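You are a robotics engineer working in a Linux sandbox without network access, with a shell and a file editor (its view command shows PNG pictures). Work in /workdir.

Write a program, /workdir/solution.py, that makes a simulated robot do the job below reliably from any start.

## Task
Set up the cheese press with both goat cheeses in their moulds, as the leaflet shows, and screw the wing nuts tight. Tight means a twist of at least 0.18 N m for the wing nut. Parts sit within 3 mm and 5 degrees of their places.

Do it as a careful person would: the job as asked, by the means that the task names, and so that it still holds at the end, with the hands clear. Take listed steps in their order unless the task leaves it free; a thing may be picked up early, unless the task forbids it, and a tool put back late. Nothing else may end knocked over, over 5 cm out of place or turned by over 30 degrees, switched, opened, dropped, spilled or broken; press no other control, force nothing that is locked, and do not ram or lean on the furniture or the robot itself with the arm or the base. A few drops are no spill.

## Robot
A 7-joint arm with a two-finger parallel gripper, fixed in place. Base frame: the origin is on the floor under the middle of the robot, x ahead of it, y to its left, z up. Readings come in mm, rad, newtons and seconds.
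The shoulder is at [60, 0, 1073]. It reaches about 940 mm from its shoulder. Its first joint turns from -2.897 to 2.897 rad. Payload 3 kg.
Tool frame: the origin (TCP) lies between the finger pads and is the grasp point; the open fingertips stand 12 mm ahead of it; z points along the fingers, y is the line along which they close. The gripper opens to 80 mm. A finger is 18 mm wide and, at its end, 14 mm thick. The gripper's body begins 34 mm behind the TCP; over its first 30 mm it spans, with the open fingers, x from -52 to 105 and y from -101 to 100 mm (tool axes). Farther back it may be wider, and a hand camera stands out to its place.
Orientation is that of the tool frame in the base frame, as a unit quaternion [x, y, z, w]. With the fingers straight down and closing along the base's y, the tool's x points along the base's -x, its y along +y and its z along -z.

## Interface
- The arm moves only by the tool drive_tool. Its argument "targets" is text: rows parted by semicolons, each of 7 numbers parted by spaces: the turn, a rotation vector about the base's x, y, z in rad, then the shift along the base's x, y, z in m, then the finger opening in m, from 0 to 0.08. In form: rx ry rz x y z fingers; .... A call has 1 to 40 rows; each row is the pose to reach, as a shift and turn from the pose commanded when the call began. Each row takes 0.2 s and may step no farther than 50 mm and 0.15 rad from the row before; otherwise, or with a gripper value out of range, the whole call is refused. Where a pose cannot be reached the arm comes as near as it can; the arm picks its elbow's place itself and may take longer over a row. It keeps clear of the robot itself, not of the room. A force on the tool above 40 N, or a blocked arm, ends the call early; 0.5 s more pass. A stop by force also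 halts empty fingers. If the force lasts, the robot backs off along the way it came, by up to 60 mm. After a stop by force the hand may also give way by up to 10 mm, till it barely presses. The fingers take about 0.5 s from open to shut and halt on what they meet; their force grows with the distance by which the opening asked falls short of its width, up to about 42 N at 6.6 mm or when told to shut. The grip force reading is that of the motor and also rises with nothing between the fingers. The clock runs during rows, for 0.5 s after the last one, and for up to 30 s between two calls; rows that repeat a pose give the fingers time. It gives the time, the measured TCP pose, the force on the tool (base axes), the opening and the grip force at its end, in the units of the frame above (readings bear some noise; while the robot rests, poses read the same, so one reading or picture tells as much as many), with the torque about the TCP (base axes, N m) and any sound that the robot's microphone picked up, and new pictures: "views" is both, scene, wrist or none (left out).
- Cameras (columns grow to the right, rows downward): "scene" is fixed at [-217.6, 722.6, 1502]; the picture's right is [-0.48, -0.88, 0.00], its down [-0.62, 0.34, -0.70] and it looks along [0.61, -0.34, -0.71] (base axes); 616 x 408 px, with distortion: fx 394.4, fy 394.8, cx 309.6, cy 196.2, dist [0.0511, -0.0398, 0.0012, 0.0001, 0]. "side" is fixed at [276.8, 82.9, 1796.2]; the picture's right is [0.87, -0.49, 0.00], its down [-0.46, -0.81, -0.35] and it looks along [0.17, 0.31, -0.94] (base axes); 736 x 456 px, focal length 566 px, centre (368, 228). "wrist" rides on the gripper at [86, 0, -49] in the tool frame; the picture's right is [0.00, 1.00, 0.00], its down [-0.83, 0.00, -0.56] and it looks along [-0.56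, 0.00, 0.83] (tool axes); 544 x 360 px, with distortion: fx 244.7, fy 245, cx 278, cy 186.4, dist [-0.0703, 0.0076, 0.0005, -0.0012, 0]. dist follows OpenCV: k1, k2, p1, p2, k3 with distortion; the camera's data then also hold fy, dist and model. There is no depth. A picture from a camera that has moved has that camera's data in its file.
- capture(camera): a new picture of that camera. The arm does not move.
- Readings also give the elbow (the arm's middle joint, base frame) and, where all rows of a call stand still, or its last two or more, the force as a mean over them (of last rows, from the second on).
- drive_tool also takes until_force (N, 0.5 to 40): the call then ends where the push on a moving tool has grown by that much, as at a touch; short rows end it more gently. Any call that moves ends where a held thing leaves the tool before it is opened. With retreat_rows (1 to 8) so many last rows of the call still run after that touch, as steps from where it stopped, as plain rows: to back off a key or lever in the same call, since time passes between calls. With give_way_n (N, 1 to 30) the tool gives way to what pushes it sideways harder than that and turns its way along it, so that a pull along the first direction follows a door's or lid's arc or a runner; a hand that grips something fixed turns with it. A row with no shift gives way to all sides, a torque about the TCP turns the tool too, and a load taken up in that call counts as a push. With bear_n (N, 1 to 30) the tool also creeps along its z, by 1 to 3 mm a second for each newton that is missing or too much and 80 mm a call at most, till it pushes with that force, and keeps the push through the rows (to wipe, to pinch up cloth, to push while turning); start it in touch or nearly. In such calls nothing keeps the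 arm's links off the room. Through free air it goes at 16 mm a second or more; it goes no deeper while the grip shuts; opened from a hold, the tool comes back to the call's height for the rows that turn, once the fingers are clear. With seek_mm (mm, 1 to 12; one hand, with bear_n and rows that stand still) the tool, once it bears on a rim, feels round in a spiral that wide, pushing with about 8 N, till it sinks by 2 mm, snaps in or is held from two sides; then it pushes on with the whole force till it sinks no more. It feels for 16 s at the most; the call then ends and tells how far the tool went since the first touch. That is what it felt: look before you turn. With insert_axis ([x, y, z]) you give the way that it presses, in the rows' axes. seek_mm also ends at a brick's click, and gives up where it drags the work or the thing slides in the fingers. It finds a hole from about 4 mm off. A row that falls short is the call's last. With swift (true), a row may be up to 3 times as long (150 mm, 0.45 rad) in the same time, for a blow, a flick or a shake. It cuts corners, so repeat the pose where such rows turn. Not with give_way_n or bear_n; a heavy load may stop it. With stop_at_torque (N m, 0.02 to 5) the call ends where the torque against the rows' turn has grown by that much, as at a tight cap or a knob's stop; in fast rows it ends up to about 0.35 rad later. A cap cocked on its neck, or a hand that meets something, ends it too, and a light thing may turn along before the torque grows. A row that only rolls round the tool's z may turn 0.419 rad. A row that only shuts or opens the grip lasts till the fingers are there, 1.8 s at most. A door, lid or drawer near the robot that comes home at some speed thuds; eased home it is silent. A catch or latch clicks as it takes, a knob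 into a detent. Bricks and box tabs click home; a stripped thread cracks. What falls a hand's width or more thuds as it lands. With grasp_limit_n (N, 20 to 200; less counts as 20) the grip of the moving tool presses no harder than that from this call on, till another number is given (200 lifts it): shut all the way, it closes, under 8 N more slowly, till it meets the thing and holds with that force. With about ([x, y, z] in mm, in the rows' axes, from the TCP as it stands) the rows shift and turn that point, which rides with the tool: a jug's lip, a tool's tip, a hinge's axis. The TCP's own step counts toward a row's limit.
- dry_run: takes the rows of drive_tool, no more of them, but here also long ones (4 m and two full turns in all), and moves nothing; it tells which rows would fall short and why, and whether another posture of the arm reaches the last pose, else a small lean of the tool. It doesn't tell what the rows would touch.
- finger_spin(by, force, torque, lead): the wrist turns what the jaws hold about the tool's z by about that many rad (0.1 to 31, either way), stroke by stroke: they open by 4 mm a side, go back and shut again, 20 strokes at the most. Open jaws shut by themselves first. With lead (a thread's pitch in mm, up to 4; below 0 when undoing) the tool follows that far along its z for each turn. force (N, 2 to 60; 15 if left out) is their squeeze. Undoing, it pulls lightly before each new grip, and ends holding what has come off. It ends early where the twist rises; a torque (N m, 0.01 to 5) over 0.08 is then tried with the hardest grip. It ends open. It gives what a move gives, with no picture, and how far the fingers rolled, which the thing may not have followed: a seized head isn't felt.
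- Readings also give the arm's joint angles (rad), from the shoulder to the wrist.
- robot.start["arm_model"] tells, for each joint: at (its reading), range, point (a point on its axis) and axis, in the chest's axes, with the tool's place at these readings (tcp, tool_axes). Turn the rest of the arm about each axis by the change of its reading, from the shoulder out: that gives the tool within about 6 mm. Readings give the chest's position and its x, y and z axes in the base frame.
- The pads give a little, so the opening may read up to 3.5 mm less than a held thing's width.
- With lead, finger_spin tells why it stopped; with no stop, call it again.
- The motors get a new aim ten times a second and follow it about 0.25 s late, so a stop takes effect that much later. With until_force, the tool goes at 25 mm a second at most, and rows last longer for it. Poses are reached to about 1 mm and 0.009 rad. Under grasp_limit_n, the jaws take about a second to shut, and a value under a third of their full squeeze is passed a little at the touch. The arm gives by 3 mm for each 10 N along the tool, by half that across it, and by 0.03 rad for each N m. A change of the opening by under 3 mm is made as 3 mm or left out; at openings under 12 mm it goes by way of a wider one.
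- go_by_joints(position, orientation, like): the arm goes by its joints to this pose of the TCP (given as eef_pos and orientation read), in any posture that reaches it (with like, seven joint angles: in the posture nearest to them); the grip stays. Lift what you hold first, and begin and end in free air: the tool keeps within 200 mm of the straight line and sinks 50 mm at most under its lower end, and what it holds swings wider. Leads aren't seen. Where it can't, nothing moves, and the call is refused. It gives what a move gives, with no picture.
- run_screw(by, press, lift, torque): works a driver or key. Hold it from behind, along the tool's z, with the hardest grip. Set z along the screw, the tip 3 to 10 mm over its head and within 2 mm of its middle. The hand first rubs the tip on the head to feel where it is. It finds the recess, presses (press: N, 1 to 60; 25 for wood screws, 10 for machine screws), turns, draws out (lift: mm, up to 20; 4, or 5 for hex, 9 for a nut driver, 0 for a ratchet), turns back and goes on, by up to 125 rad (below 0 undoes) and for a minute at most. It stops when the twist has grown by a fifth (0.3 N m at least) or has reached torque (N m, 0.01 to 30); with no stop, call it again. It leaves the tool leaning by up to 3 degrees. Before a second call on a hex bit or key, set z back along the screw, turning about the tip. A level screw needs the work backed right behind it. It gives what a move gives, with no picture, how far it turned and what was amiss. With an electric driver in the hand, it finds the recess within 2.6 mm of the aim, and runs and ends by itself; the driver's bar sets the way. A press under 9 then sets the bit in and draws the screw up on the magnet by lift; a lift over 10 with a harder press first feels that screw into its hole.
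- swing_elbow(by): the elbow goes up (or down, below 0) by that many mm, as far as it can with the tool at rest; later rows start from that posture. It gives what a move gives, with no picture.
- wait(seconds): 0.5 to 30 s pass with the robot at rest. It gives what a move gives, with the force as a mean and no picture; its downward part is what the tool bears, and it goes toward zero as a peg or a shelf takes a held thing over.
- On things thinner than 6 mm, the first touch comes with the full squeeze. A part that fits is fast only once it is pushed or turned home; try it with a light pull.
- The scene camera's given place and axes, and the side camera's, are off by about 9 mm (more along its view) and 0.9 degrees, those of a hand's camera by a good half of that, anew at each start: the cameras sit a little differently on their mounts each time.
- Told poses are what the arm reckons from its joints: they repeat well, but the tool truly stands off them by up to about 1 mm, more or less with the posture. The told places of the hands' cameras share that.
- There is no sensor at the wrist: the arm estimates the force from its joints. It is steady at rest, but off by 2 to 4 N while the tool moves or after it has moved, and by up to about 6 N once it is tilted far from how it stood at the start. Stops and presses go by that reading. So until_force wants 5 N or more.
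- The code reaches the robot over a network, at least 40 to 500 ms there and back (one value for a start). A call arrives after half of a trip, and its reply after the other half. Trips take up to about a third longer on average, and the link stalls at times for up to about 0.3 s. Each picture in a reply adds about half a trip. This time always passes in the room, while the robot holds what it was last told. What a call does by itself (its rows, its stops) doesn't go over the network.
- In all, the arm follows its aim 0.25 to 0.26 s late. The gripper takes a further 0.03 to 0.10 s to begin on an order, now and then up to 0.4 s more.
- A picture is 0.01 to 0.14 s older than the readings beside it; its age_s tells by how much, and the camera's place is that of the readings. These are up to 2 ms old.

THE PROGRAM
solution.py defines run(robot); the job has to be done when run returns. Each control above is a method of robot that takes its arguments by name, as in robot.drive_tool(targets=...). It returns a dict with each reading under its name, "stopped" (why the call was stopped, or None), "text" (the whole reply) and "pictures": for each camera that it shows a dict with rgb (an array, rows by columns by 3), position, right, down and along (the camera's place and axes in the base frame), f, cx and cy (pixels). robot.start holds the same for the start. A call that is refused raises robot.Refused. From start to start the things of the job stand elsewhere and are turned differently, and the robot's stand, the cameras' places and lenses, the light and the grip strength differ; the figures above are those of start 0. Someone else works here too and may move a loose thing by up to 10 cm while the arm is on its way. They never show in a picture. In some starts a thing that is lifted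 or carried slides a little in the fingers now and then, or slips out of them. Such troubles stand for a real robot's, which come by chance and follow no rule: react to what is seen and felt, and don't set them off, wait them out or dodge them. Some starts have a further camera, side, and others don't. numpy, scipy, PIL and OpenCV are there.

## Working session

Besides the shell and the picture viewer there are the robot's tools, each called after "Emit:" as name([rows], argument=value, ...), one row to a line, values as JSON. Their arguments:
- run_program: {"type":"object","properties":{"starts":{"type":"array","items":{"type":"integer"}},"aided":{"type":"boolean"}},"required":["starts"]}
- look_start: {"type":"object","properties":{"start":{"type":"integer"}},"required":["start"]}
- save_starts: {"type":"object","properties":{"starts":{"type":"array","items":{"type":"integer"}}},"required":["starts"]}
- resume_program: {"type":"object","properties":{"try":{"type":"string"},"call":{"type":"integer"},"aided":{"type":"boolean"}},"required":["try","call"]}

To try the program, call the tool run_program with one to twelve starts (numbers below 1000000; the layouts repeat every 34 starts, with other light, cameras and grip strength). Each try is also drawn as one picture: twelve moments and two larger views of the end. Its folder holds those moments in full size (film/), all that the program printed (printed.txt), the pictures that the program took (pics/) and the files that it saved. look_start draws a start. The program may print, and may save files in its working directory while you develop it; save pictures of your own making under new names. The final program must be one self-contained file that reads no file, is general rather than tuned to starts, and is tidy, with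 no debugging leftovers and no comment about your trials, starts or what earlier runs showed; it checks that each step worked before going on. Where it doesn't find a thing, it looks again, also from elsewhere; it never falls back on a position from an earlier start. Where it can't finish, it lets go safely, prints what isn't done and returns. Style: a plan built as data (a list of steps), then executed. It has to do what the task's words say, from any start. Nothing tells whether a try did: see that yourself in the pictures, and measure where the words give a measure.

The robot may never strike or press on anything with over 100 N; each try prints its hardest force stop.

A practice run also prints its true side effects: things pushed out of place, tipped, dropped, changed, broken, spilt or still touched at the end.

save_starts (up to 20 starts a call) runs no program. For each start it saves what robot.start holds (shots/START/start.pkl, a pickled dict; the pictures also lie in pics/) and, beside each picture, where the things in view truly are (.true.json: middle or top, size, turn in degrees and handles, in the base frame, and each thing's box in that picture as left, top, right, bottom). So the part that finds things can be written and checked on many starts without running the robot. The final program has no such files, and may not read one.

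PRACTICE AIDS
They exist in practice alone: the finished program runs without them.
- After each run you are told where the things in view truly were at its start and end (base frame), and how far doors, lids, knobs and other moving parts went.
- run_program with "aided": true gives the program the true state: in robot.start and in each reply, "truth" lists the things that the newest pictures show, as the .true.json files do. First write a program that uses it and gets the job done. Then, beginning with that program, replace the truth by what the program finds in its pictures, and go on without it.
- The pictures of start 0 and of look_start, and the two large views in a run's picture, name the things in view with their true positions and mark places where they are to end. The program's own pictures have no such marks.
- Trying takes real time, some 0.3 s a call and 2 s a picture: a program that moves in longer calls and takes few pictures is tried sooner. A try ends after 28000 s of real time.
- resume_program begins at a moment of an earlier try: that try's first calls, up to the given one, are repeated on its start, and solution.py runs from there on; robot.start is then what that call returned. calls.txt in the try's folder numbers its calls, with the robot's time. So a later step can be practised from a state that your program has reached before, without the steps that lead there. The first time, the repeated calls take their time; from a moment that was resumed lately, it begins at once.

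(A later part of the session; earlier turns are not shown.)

```bash
cd /workdir && ls && wc -l src/*
```

```text
build.sh
cover.sh
dev
mk.sh
mkfull.sh
mkrest.sh
pics
runs
shots
solution.py
src
start0
tmp
  161 src/a_geom.py
  220 src/b_view.py
   65 src/c_shapes.py
  201 src/d_find.py
  158 src/e_arm.py
  144 src/f_room.py
  229 src/g_bench.py
   93 src/h_grips.py
  269 src/i_moves.py
   88 src/j_screw.py
  145 src/k_job.py
   43 src/z_run.py
 1816 total
```

```bash
cd /workdir && cat src/k_job.py src/z_run.py
```

```text
# ---------------------------------------------------------------- the job

LEVELS = {"pan": 15.0, "mould": 18.5, "cheese": 23.0, "follower": 57.0, "bar": 97.0, "nut": ROD_TOP - 5}
SPANS = {"pan": 0.0, "mould": SEAT_X, "cheese": SEAT_X, "follower": SEAT_X, "bar": 0.0, "nut": ROD_X}
FILLINGS = ("cheese", "follower")


class Job:
    """The steps of setting up the press. Each one checks its result and raises a Setback if it is amiss."""

    def __init__(self, robot):
        self.hand = Hand(robot)
        self.bench = Bench(self.hand)
        self.mover, self.screwer = Mover(self.bench), Screwer(self.bench)
        self.parts, self.tries = {}, Counter()

    def survey(self):
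        self.bench.survey()

    def seat(self, kind, side):
        """The place of a part in the press; what goes into a mould follows that mould."""
        base = self.bench.base.pose
        seat = Pose(base.R, base((side * SPANS[kind], 0, LEVELS[kind])))
        if kind in FILLINGS:
            seat.p[:2] = self.parts["mould", side].pose(Z * MOULD_H)[:2]
        return seat

    def goal(self, kind, side):
        spins = (0, 180) if kind in ("pan", "bar") else range(0, 360, 15)
        guide = self.parts["mould", side] if kind in FILLINGS else self.bench.base
        leeway = {"cheese": dict(drop=45.0, press=0.0, force=6.0), "follower": dict(drop=10.0),
                  "nut": dict(slack=2.0, press=0.0)}
        return Goal(lambda: [self.seat(kind, side) @ Pose(turn(Z, spin)) for spin in spins], [guide],
                    **leeway.get(kind, {}))

    def seated(self, thing, side):
        """Whether a part, as last seen, is in its place. A nut is so anywhere on its rod.

        The rod and the mould hold nut and cheese straighter than the pictures can tell."""
        seat = self.seat(thing.kind, side)
        off = seat.inv()(thing.centre()) - thing.shape.centre
        askew = angle(thing.pose.R[:, 0], seat.R[:, 0]) if thing.kind in ("pan", "bar") else 0
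        if thing.kind == "nut":
            return np.hypot(*off[:2]) < 8 and off[2] < 2.5 and thing.pose.tilt() < 25
        level = thing.pose.tilt() < (25 if thing.kind == "cheese" else 7)
        return np.hypot(*off[:2]) < 3 and abs(off[2]) < 3 and level and min(askew, 180 - askew) < 4

    def spare(self, kind, side):
        """The loose part of that kind to take next: one that has dropped into this place, else the least tried."""
        bench, seat = self.bench, self.seat(kind, side)
        if all(t in self.parts.values() for t in bench.of_kind(kind)):
            bench.complete([kind])
        loose = [t for t in bench.of_kind(kind) if t not in self.parts.values()]
        if not loose:
            raise Setback(f"no {kind} is to be seen")
        for thing in (t for t in loose if not t.quality):
            if np.hypot(*(thing.pose.p - seat.p)[:2]) < 40:
                thing.pose = seat
                bench.inspect(thing)
            if not thing.sure():
                bench.locate(thing)
        return min(loose, key=lambda t: (not self.seated(t, side), self.tries[t],
                                         np.linalg.norm(t.pose.p - self.hand.arm.shoulder)))

    def stages(self, thing):
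        """Goals on the way for a part that can't go straight to its place: turned toward upright, or only moved."""
        tilt = thing.pose.tilt()
        if tilt < (40 if thing.kind == "nut" else 135):
            yield self.mover.rest(thing, [np.eye(3)])
        if thing.kind != "nut" and tilt > 135:
            yield self.mover.rest(thing, [turn(X, 90) @ turn(Z, a) for a in range(0, 360, 30)])
        if thing.kind == "nut" and tilt > 40:
            rolls = (-NUT_ROLL, NUT_ROLL, 180 - NUT_ROLL, 180 + NUT_ROLL)
            yield self.mover.rest(thing, [turn(X, 90) @ turn(Z, roll) for roll in rolls])
        yield self.mover.rest(thing, [thing.pose.R])

    def place(self, kind, side):
        """Bring a part into its place, unless it is there; after a setback, its twin is tried first."""
        if not self.bench.base.sure():
            self.bench.locate(self.bench.base)
        if kind in FILLINGS and not (("mould", side) in self.parts and self.parts["mould", side].sure()):
            self.place("mould", side)
        thing = self.parts.pop((kind, side), None) or self.spare(kind, side)
        self.tries[thing] += 1
        for _ in range(6):
            self.bench.locate(thing)
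            if self.seated(thing, side):
                break
            final = self.goal(kind, side)
            goal, grip = self.mover.choose(thing, chain([final], self.stages(thing)))
            if goal is None:
                self.mover.shove(thing)
                continue
            self.mover.take(thing, grip)
            self.mover.put(goal)
            if goal is final and (self.bench.refit(thing, 3.0, ()) or 0) > 0.5 and self.seated(thing, side):
                break
        else:
            raise Setback(f"the {kind} does not stay in its place")
        self.parts[kind, side] = thing

    def gap(self, side):
        """See to it that the nut is on its rod, and tell how far it is above the top of a level bar."""
        self.place("nut", side)
        return self.bench.base.pose.inv()(self.parts["nut", side].pose.p)[2] - LEVELS["bar"] - BAR_H

    def run_down(self, side):
        """Screw a nut down till it meets the bar, but no farther: alone it would only tip the bar."""
        gap = self.gap(side)
        while gap > 1.5:
            nut = self.parts["nut", side]
            self.screwer.seize(nut)
            stiff = self.screwer.turn(360 * gap / THREAD_PITCH, 18, 0.7)
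            self.screwer.release(nut)
            before, gap = gap, self.gap(side)
            if gap > max(1.5, before - 0.7):
                raise Setback("the nut is stiff on its rod" if stiff else "the nut does not go down its rod")

    def tighten(self, side):
        self.run_down(side)
        nut = self.parts["nut", side]
        self.screwer.seize(nut)
        twist = self.screwer.tighten()
        self.screwer.release(nut)
        print(f"The nut took a twist of {twist:.2f} N m.")

    def check(self):
        """Look at the finished press from three sides. The followers' height vouches for the hidden cheeses."""
        bench = self.bench
        views = bench.views = []
        for _ in range(3):
            bench.look_at(bench.base.pose(Z * 80), 220, None, [view.tool() for view in views])
        bench.refit(bench.base, 3.0, ())
        for (kind, side), thing in self.parts.items():
            if kind != "cheese":
                fit([thing], views, bench.others(thing), (3, 2, 1.4, 1, 1), hold=10)
                shows = support(thing, views, bench.others(thing))[0] > 0.35 and self.seated(thing, side)
                if not (shows or (bench.inspect(thing) and self.seated(thing, side))):
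                    raise Setback(f"the {kind} is not in its place")

    def withdraw(self):
        hand = self.hand
        hand.line(hand.pose.shifted(Z * np.clip(self.bench.table_z + 220 - hand.pose.p[2], 1, 100)), 20)


# ---------------------------------------------------------------- the plan

HANDS = {-1: "left", 1: "right"}
PLAN = [
    ("find the press and its parts", Job.survey),
    ("set the pan on the base", Job.place, "pan", 0),
    *[(f"stand the {HANDS[side]} mould in the pan", Job.place, "mould", side) for side in SIDES],
    *[(f"put a cheese into the {HANDS[side]} mould", Job.place, "cheese", side) for side in SIDES],
    *[(f"put a follower on the {HANDS[side]} cheese", Job.place, "follower", side) for side in SIDES],
    ("lay the bar over the rods", Job.place, "bar", 0),
    *[(f"set a wing nut on the {HANDS[side]} rod", Job.place, "nut", side) for side in SIDES],
    *[(f"run the {HANDS[side]} nut down to the bar", Job.run_down, side) for side in SIDES],
    *[(f"tighten the {HANDS[side]} nut", Job.tighten, side) for side in reversed(SIDES)],
    ("check the finished press", Job.check),
]
ATTEMPTS = 8


def guarded(robot, what, action, *arguments):
    """Carry out an action, and tell whether it went without a setback."""
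    try:
        action(*arguments)
        return True
    except (Setback, robot.Refused) as setback:
        print(f"Trying to {what}: {setback}.")
        return False


def run(robot):
    job = Job(robot)
    for number, (what, action, *arguments) in enumerate(PLAN):
        for _ in range(ATTEMPTS):
            if guarded(robot, what, action, job, *arguments):
                break
            guarded(robot, "free the hand", job.mover.recover)
        else:
            print("Not done:", "; ".join(step[0] for step in PLAN[number:]))
            break
    else:
        print("The press is set up and both nuts are tight.")
    guarded(robot, "lift the hand clear", job.withdraw)
```

```bash
cd /workdir && cat src/i_moves.py src/h_grips.py
```

```text
# ---------------------------------------------------------------- picking up and putting down

class Goal:
    """Where a part is to go.

    seats(): the poses that will do, which follow the guides as these are seen afresh; drop: how far above its seat
    the part may be let go; slack: how far above it may come to rest; press and force: how far and hard it is pushed."""

    def __init__(self, seats, guides=(), drop=0.0, slack=3.0, press=6.0, force=8.0):
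        self.seats, self.guides = seats, guides
        self.drop, self.slack, self.press, self.force = drop, slack, press, force


class Mover:
    """Carries one part at a time."""
    SHIFTS = [(0, 0, 0), (0, 0, 0), (1.5, 0, 0), (-1.5, 0, 0), (0, 1.5, 0), (0, -1.5, 0)]
    BATCH = 400

    def __init__(self, bench):
        self.bench, self.hand = bench, bench.hand
        self.held = self.in_hand = self.width = self.lay = None

    def strain(self, tools, opening, relief):
        """A cost for each tool pose: low where there is room and the joints are free, infinite where it can't be."""
        if len(tools) > self.BATCH:
            halves = tools[:len(tools) // 2], tools[len(tools) // 2:]
            return np.concatenate([self.strain(half, opening, relief) for half in halves])
        costs = np.full(len(tools), np.inf)
        fingers = relief.finger_room(tools, opening) if tools else []
        fit_for = [i for i, tool in enumerate(tools) if fingers[i] >= 1.5 and tool.R[2, 2] < 0.2]
        if fit_for:
            joints, slack, room = relief.postures(self.hand.arm, [tools[i] for i in fit_for])
            roll_left = np.minimum(joints - self.hand.arm.low, self.hand.arm.high - joints)[:, 6]
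            cost = 6 / fingers[fit_for] + 15 / room.clip(1) + 0.35 / slack.clip(0.01, 0.8) + (joints[:, 4] / 1.8) ** 6
            costs[fit_for] = np.where((room >= 4.5) & (slack > 0.03) & (roll_left > 0.3), cost, np.inf)
        return costs

    def landings(self, seats, in_hand, width, relief, drop):
        """The seats open to a part so held, cheapest first, each as its cost, index and tool pose for letting go."""
        tools = [seat @ in_hand.inv() for seat in seats]
        rises = (relief.shortfall(finger_points(tools, width + RELEASE)) + 2).clip(0, drop)
        tools = [tool.shifted(Z * rise) for tool, rise in zip(tools, rises)]
        costs = self.strain(tools, width + RELEASE, relief) + rises / 10
        return [(costs[i], i, tools[i]) for i in np.argsort(costs) if costs[i] < np.inf]

    def choose(self, thing, goals):
        """The first of the goals that can be reached, if any, and the grip that serves best to take the thing there."""
        around, without = self.bench.relief(), self.bench.relief(thing)
        every = sorted(grips_for(thing, without), key=lambda grip: grip.cost)
        for goal in goals:
            best, choice, seats = np.inf, None, goal.seats()
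            grips = [grip for grip in every if seats and not (goal.guides and grip.makeshift)]
            while grips and grips[0].cost + 4 < best:
                batch, grips = grips[:self.BATCH], grips[self.BATCH:]
                costs = self.strain([thing.pose @ g.pose for g in batch], [g.opening for g in batch], around)
                costs += [grip.cost for grip in batch]
                for i in np.argsort(costs)[:100]:
                    if costs[i] + 2 < best:
                        landings = self.landings(seats, batch[i].pose.inv(), batch[i].width, without, goal.drop)
                        if landings and costs[i] + landings[0][0] < best:
                            best, choice = costs[i] + landings[0][0], batch[i]
            if choice:
                return goal, choice
        return None, None

    def escapes(self, thing, relief):
        """Shifts along the ground that are open to a part, each with how easily it could be taken afterward."""
        points, centre = thing.pose(thing.shape.skin), thing.centre()
        for way in (turn(Z, bearing) @ X for bearing in range(0, 360, 15)):
            ground = relief.heights(points + way * np.arange(0, 70, 10)[:, None, None])[..., 0]
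            buried = (ground > points[:, 2] + 4).mean(1)
            shift = way * 10 * (np.argmax(np.r_[buried > buried[0] + 0.02, True]) - 1)
            before, after = (np.hypot(*(p - self.hand.arm.shoulder)[:2]) for p in (centre, centre + shift))
            across = abs(way @ thing.pose.R[:, 2]) > 0.9 or not on_edge(thing)
            if shift @ way > 25 and after <= max(before, 760) and across:
                pinches = [pinch(*(centre + shift - 10 * way)[:2], points[:, 2].min() + 4, yaw, pitch)
                           for yaw in range(0, 360, 20) for pitch in range(-45, 46, 15)]
                yield shift, np.sqrt(np.isfinite(self.strain(pinches, 40, relief)).mean())

    def shoves(self, thing, around, without):
        """Ways to move a part with the shut fingers, as cost, first pose, shift and whether they drag it by its top."""
        points, centre = thing.pose(thing.shape.skin), thing.centre()
        tips = [pinch(*centre[:2], 0, yaw, pitch) for yaw in range(0, 360, 15) for pitch in (0, -15, -25, 20, 35, 50)]
        for (shift, ease), ahead in product(self.escapes(thing, without), (None, 0, 8, 16)):
            way, drag = unit(shift), ahead is not None
            in_line = points[np.abs((points - centre) @ np.cross(Z, way)) < 14]
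            behind = ((in_line - centre) @ way).min(initial=0) - 22
            tools = [tip.shifted(way * (ahead if drag else behind)) for tip in tips]
            fingers = finger_points(tools, 0)
            lowest = np.max([without.shortfall(fingers + shift * t) for t in np.linspace(0, 1, 7)], axis=0) + 3
            if drag:
                heights = around.shortfall(fingers) + 2
                fit_for = (heights > lowest + 2) & (thing.kind != "cheese")
            else:
                heights, fit_for = lowest, (lowest < points[:, 2].max() - 5) & (not on_edge(thing))
            tools = [tool.shifted(Z * height) for tool, height, ok in zip(tools, heights, fit_for) if ok]
            costs = self.strain(tools, 0, around) + self.strain([tool.shifted(shift) for tool in tools], 0, without)
            for tool, cost in zip(tools, costs):
                cost += (10 + ahead / 2 if drag else (tool.p[2] - centre[2]) / 3) - 60 * ease
                yield cost, tool, shift, drag

    def shove(self, thing):
        """Move a part that the fingers can't take to where they have more room, or tip over a bar that is on edge."""
        hand, bench = self.hand, self.bench
        around = bench.relief()
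        cost, tool, shift, drag = min(self.shoves(thing, around, bench.relief(thing)), key=lambda way: way[0],
                                      default=[np.inf] * 4)
        if cost == np.inf:
            raise Setback(f"the {thing.kind} lies where the fingers can't take it")
        print(f"Moving the {thing.kind} to where it can be taken.")
        bench.go(Pose(tool.R, (*tool.p[:2], thing.pose(thing.shape.skin)[:, 2].max() + 35)), around, opening=0.0)
        bench.review(thing)
        if not hand.line(tool, 8, until_force=8):
            if drag:
                hand.line(tool.shifted(-Z * 9), 0.6, until_force=6)
                hand.line(hand.pose.shifted(-Z * 2.5), 0.5)
            hand.line(hand.pose.shifted(shift), 4, until_force=12)
        way = unit(shift)
        thing.pose = thing.pose.shifted(way * max((hand.pose.p - tool.p) @ way - 10, 0))
        hand.line(hand.pose.shifted(Z * 4 if drag else -way * 4), settle=0)
        hand.line(hand.pose.shifted(Z * 45), 12)

    def rest(self, thing, attitudes):
        """The goal of lying in a clearing in one of the attitudes; on its side, with its top toward the robot."""
        relief, seats = self.bench.relief(thing), []
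        for spot, R, yaw in product(self.bench.clearings(thing, relief), attitudes, range(-60, 121, 30)):
            R = turn(Z, self.hand.arm.azimuth(spot) + 180 - heading(R[:, 2]) + yaw) @ R
            seat = Pose(R, spot - np.r_[(R @ thing.shape.centre)[:2], (thing.shape.corners @ R[2]).min()])
            enough = len(seats) >= max(36, 7 * len(attitudes))
            if not enough and relief.heights(seat(thing.shape.skin)).max() < spot[2] + 2.5:
                seats.append(seat)
        return Goal(lambda: seats, drop=8.0, slack=8.0)

    def take(self, thing, grip):
        """Pick the thing up. Fingertips that have to be just over the ground feel for it first."""
        hand, bench = self.hand, self.bench
        tool = thing.pose @ grip.pose
        rise = thing.pose(thing.shape.corners)[:, 2].max() + 14 - finger_points([tool], grip.opening)[..., 2].min()
        bench.go(tool.shifted(Z * rise), opening=grip.opening)
        bench.review(thing)
        tool = thing.pose @ grip.pose
        low = bench.relief(thing).shortfall(finger_points([tool], grip.opening))[0] > -2.5
        above, short = tool.shifted(Z * (rise - 3)), tool.shifted(Z * 2 * low)
        stopped = hand.drive(between(hand.pose, above, 10) + between(above, short, 10) + [short], until_force=8)
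        bench.views = []
        if low and not stopped:
            hand.line(tool.shifted(-Z * 5), 0.35, until_force=6)
            hand.line(Pose(tool.R, (*tool.p[:2], hand.pose.p[2] + 0.8)))
        if hand.pose.p[2] > tool.p[2] + 3:
            raise Setback(f"the fingers met something on their way down to the {thing.kind}")
        self.squeeze(thing.kind, grip.width)
        if hand.width < 1 or not (grip.makeshift or -4.5 < hand.width - grip.width < 2.5):
            raise Setback(f"the fingers closed to {hand.width:.0f} mm on the {thing.kind}, not to {grip.width:.0f} mm")
        self.held, self.width, self.in_hand, self.lay = thing, hand.width, hand.pose.inv() @ thing.pose, thing.pose.R
        bench.things.remove(thing)
        stopped = hand.line(hand.pose.shifted(Z * 20), 6)
        if stopped or not self.holding():
            raise Setback(f"the {thing.kind} did not come up as it was held")

    def squeeze(self, kind, width):
        """Soft cheese is held with a few newtons, the thin mould with half the force."""
        if kind != "cheese":
            self.hand.grip(0, grasp_limit_n=20 if kind == "mould" else 200)
            return
        for short in (2.3, 3.0):
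            self.hand.drive([self.hand.pose] * 4, [width + 4] + [width - short] * 3)
            if self.hand.reply["gripper_force"] > 2.5:
                return
        raise Setback("the fingers feel no cheese between them")

    def gripping(self):
        return self.hand.reply["gripper_force"] > 1 and self.hand.width > 1

    def holding(self):
        """Whether the part is between the fingers, and by the faces at which it was taken."""
        return self.gripping() and self.hand.width > self.width - 5

    def examine(self):
        """See from the latest picture how the held part sits in the fingers, where it may have slid."""
        thing, views = self.held, [self.hand.look()]
        thing.pose = expected = self.hand.pose @ self.in_hand
        fit([thing], views, (), (3, 2, 1.4, 1, 1), hold=8)
        best = support(thing, views)[0]
        for x, z, pitch in np.ndindex(3, 4, 3):
            if best < 0.62:
                slid = self.hand.pose @ Pose(turn(Y, 12 * pitch - 12), (6 * x - 6, 0, 5 * z - 5)) @ self.hand.pose.inv()
                trial = Thing(thing.kind, slid @ expected)
                fit([trial], views, (), (5, 4, 3, 2, 1.4, 1, 1), hold=2)
                share = support(trial, views)[0]
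                if share > best + 0.05:
                    thing.pose, best = trial.pose, share
        if best < 0.4 or not self.holding():
            raise Setback(f"the {thing.kind} has slipped in the fingers")
        self.in_hand = self.hand.pose.inv() @ thing.pose

    def carry(self, goal, clearance):
        """Bring the held part over the best of the goal's seats; tell which that is, and the tool's pose there."""
        relief, load = self.bench.relief(), self.in_hand(self.held.shape.points)
        for _, index, tool in self.landings(goal.seats(), self.in_hand, self.width, relief, goal.drop)[:8]:
            hover = tool.shifted(Z * (max(relief.shortfall(tool(load), 4), 0) + clearance))
            if route(self.hand, hover, relief, load):
                self.bench.go(hover, relief, load)
                return index, tool
        raise Setback(f"the {self.held.kind} can't be put down as it is held")

    def put(self, goal):
        """Lower the held part onto its seat, trying anew where it sticks, and let it go."""
        hand, bench, thing = self.hand, self.bench, self.held
        index, _ = self.carry(goal, 8)
        for shift in self.SHIFTS:
            self.examine()
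            for guide in goal.guides:
                bench.review(guide, 20, [thing])
            seat = goal.seats()[index]
            landings = self.landings([seat], self.in_hand, self.width, bench.relief(), goal.drop)
            if not landings:
                raise Setback(f"the {thing.kind} can't be put down as it now sits in the fingers")
            tool = landings[0][2].shifted(np.array(shift))
            above = tool.shifted(Z * max(hand.pose.p[2] - tool.p[2], 3))
            near, home = tool.shifted(Z * 5), tool.shifted(-Z * goal.press)
            hand.line(above, 8, settle=0)
            hand.drive(between(above, near, 8) + between(near, home, 1.2), until_force=goal.force)
            if goal.slack < hand.pose.p[2] - tool.p[2] < 6 and self.holding():
                hand.line(home, 0.6, until_force=goal.force + 4)
            if hand.pose.p[2] - tool.p[2] < goal.slack:
                return self.let_go(seat)
            if not self.holding():
                raise Setback(f"the {thing.kind} left the fingers short of its place")
            print(f"The {thing.kind} stuck {hand.pose.p[2] - tool.p[2]:.0f} mm above its place.")
            hand.line(above, 8, views="wrist")
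            bench.views = [hand.look()]
        for guide in goal.guides:
            guide.quality = min(guide.quality, Thing.DOUBTFUL)
        raise Setback(f"the {thing.kind} does not go down into its place")

    def let_go(self, seat):
        hand, thing = self.hand, self.held
        hand.grip(self.width + RELEASE + 2)
        thing.pose, self.held = seat, None
        self.bench.things.append(thing)
        hand.line(hand.pose.shifted(Z * 45), 12, views="wrist")
        self.bench.views = [hand.look()]

    def set_aside(self):
        """Lower the held part till it touches: in a clearing or, if none can be reached, where it is."""
        hand = self.hand
        try:
            self.carry(self.rest(self.held, [self.lay, (hand.pose @ self.in_hand).R]), 25)
        except Setback as setback:
            print(f"While setting it aside: {setback}.")
        if self.gripping():
            lowest = np.vstack([finger_points([hand.pose], hand.width)[0], hand.pose(BODY_SKIN)])[:, 2].min()
            hand.line(hand.pose.shifted(Z * (self.bench.table_z + 2 - lowest)), 1.0, until_force=7)

    def recover(self):
        """After a setback, set down what is still held and bring the empty hand up."""
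        hand, thing = self.hand, self.held
        try:
            if thing and self.gripping():
                self.set_aside()
        finally:
            if thing:
                thing.pose, thing.quality, self.held = hand.pose @ self.in_hand, 0.0, None
                thing.pose.p[2] = self.bench.table_z
                self.bench.things.append(thing)
            hand.grip(max(hand.width + RELEASE, 30))
        hand.line(hand.pose.shifted(Z * np.clip(self.bench.table_z + 150 - hand.pose.p[2], 1, 60)), 12)


# ---------------------------------------------------------------- ways to hold the parts

# the width of a round part where it is held, and the height of the fingertips over its foot
ROUND_HOLDS = {"mould": (56, MOULD_H - 18), "cheese": (46, CHEESE_H - 14), "follower": (22, FOLLOWER_H - 15)}


class Grip:
    """The tool's pose in a part's frame, the width that it holds there, and how little it is liked.

    A makeshift grip only serves to bring the part to where it can be taken better."""

    def __init__(self, pose, width, cost=0.0, gap=7.0, makeshift=False):
        self.pose, self.width, self.cost, self.opening, self.makeshift = pose, width, cost, width + 2 * gap, makeshift


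def pinch(x, y, tips, yaw, pitch):
    """Fingers from above, leaning by pitch about the line on which they close, with their lowest corner at tips."""
    R, lean = turn(Z, yaw) @ DOWN @ turn(Y, pitch), np.radians(pitch)
    return Pose(R, (x, y, tips + 7 * np.cos(lean) + 9 * abs(np.sin(lean))) - 5 * R[:, 2])


def grips_for(thing, relief):
    if thing.kind == "nut":
        return [grip for yaw in range(0, 360, 15) for grip in nut_grips(thing, relief, yaw)]
    if thing.kind == "pan":
        return [Grip(pinch(x, side * 38, 6, yaw, pitch), 2, (pitch / 15) ** 2 + abs(x) / 3, gap) for x in (0, -4, 4)
                for side in SIDES for yaw in (0, 180) for pitch in range(-40, 41, 10) for gap in (6, 3.5)]
    if thing.kind == "bar":
        return [] if on_edge(thing) else list(bar_grips())
    width, tips = ROUND_HOLDS[thing.kind]
    if 40 < thing.pose.tilt() < 135:
        yaws = heading(thing.pose.R[2]) + np.array([0, 180])
        return [Grip(pinch(0, 0, tips - 3, yaw, pitch), width) for yaw in yaws for pitch in range(-180, 180, 5)]
    standing = Pose() if thing.pose.tilt() < 90 else thing.pose.inv() @ thing.reversed()
    return [Grip(standing @ pinch(0, 0, tips, yaw, pitch), width, (pitch / 18) ** 2 + 7 / gap, gap)
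            for yaw in range(0, 360, 15) for pitch in range(-60, 61, 10) for gap in (7, 3.5)]


def on_edge(thing):
    return thing.kind == "bar" and thing.pose.tilt() > 60


def bar_grips():
    """Pinches across the bar, also shallow ones, and askew ones that take it by two opposite edges."""
    rolls = [0] + [side * roll for side in SIDES for roll in np.r_[5:30:5, 30:51:2.5]]
    for roll, depth, x, side, pitch in product(rolls, (11, 9, 7, 5.5, 4), range(-105, 106, 15), SIDES,
                                               (0, -10, 10, -20, 20, -35, 35)):
        cos, sin = np.cos(np.radians(roll)), abs(np.sin(np.radians(roll)))
        bitten = depth - abs(pitch) / 14
        if bitten > 3.9:
            tool = pinch(x * side, 0, BAR_H / 2 * cos - 15 * sin - depth, 90 + 90 * side, pitch)
            tool = Pose(turn(X, roll), Z * BAR_H / 2) @ tool
            cost = (pitch / 15) ** 2 + (roll / 10) ** 2 + abs(x - 15) / 20 + 200 / bitten ** 2
            for gap in (7, 4.5):
                yield Grip(tool, 30 * cos + BAR_H * sin, cost + 7 / gap, gap, abs(roll) > 10 or abs(x) > 70)


def bite(tools, points):
    """How closing jaws meet the points, for each tool pose: the middle and the width of what they hold, how far
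    within its pad the weaker contact lies, and a cost for contacts that are askew, pointed or off the pads' middle."""
    x, y, z = np.moveaxis(placed(points, [tool.inv() for tool in tools]), -1, 0)
    depth = np.minimum(9 - np.abs(x), 12 - z)
    fronts = np.array([np.where(depth > -1, side * y, -99) for side in SIDES])
    reach = fronts.max(-1)
    touched = (fronts > reach[..., None] - 0.8) & (depth > 0)
    low, high = (sign * np.where(touched, sign * np.array([x, z])[:, None], 99).min(-1) for sign in (1, -1))
    width = reach.sum(0)
    askew = np.degrees(np.arctan2(np.linalg.norm((low.max(1) - high.min(1)).clip(0), axis=0), width))
    cost = (askew / 12) ** 2 + 4 / (2 + (high - low)[0].max(0).clip(0)) + np.abs(high + low)[0].max(0) / 16
    return (reach[1] - reach[0]) / 2, width, np.where(touched, depth, 0).max(-1).min(0) * (askew < 24), cost


def nut_grips(nut, relief, yaw):
    """Level pinches of a nut as it lies, at that yaw to its wings and as low as the ground lets the fingers go.

    Only those across both wing tips, or across the boss of an upright nut, can set it on a rod."""
    points, bearing = nut.pose(nut.shape.points), heading(nut.pose.R[:, 0]) + yaw
    ways = list(product(range(-16, 17, 4), (0, 7, 12, 17), (0, -5, 5, -15, 15, -25, 25, -35, 35, -45, 45)))
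    tools = [pinch(*(nut.centre() + turn(Z, bearing) @ X * along)[:2], points[:, 2].min() + lift, bearing, pitch)
             for along, lift, pitch in ways]
    middles, widths, holds, _ = bite(tools, points)
    keep = np.flatnonzero(holds > 2)
    tools = [tools[i] @ Pose(p=Y * middles[i]) for i in keep]
    for gap in (10.0, 6.0, 3.0) if tools else ():
        swept = np.concatenate([finger_points(tools, widths[keep] + 2 * g) for g in (0, gap / 2, gap)], 1)
        raised = [tool.shifted(Z * rise) for tool, rise in zip(tools, (relief.shortfall(swept) + 1.2).clip(0))]
        for i, tool, _, width, hold, cost in zip(keep, raised, *bite(raised, points)):
            pitch = ways[i][2]
            if hold > min(2 + 0.07 * abs(pitch), 3.2) and width > widths[i] - 2:
                proper = width > 40 if yaw % 180 == 90 else yaw % 180 == 0 and width > 17 and nut.pose.tilt() < 25
                yield Grip(nut.pose.inv() @ tool, width, cost + 8 / hold + (pitch / 45) ** 2 + 3 / gap, gap, not proper)
```

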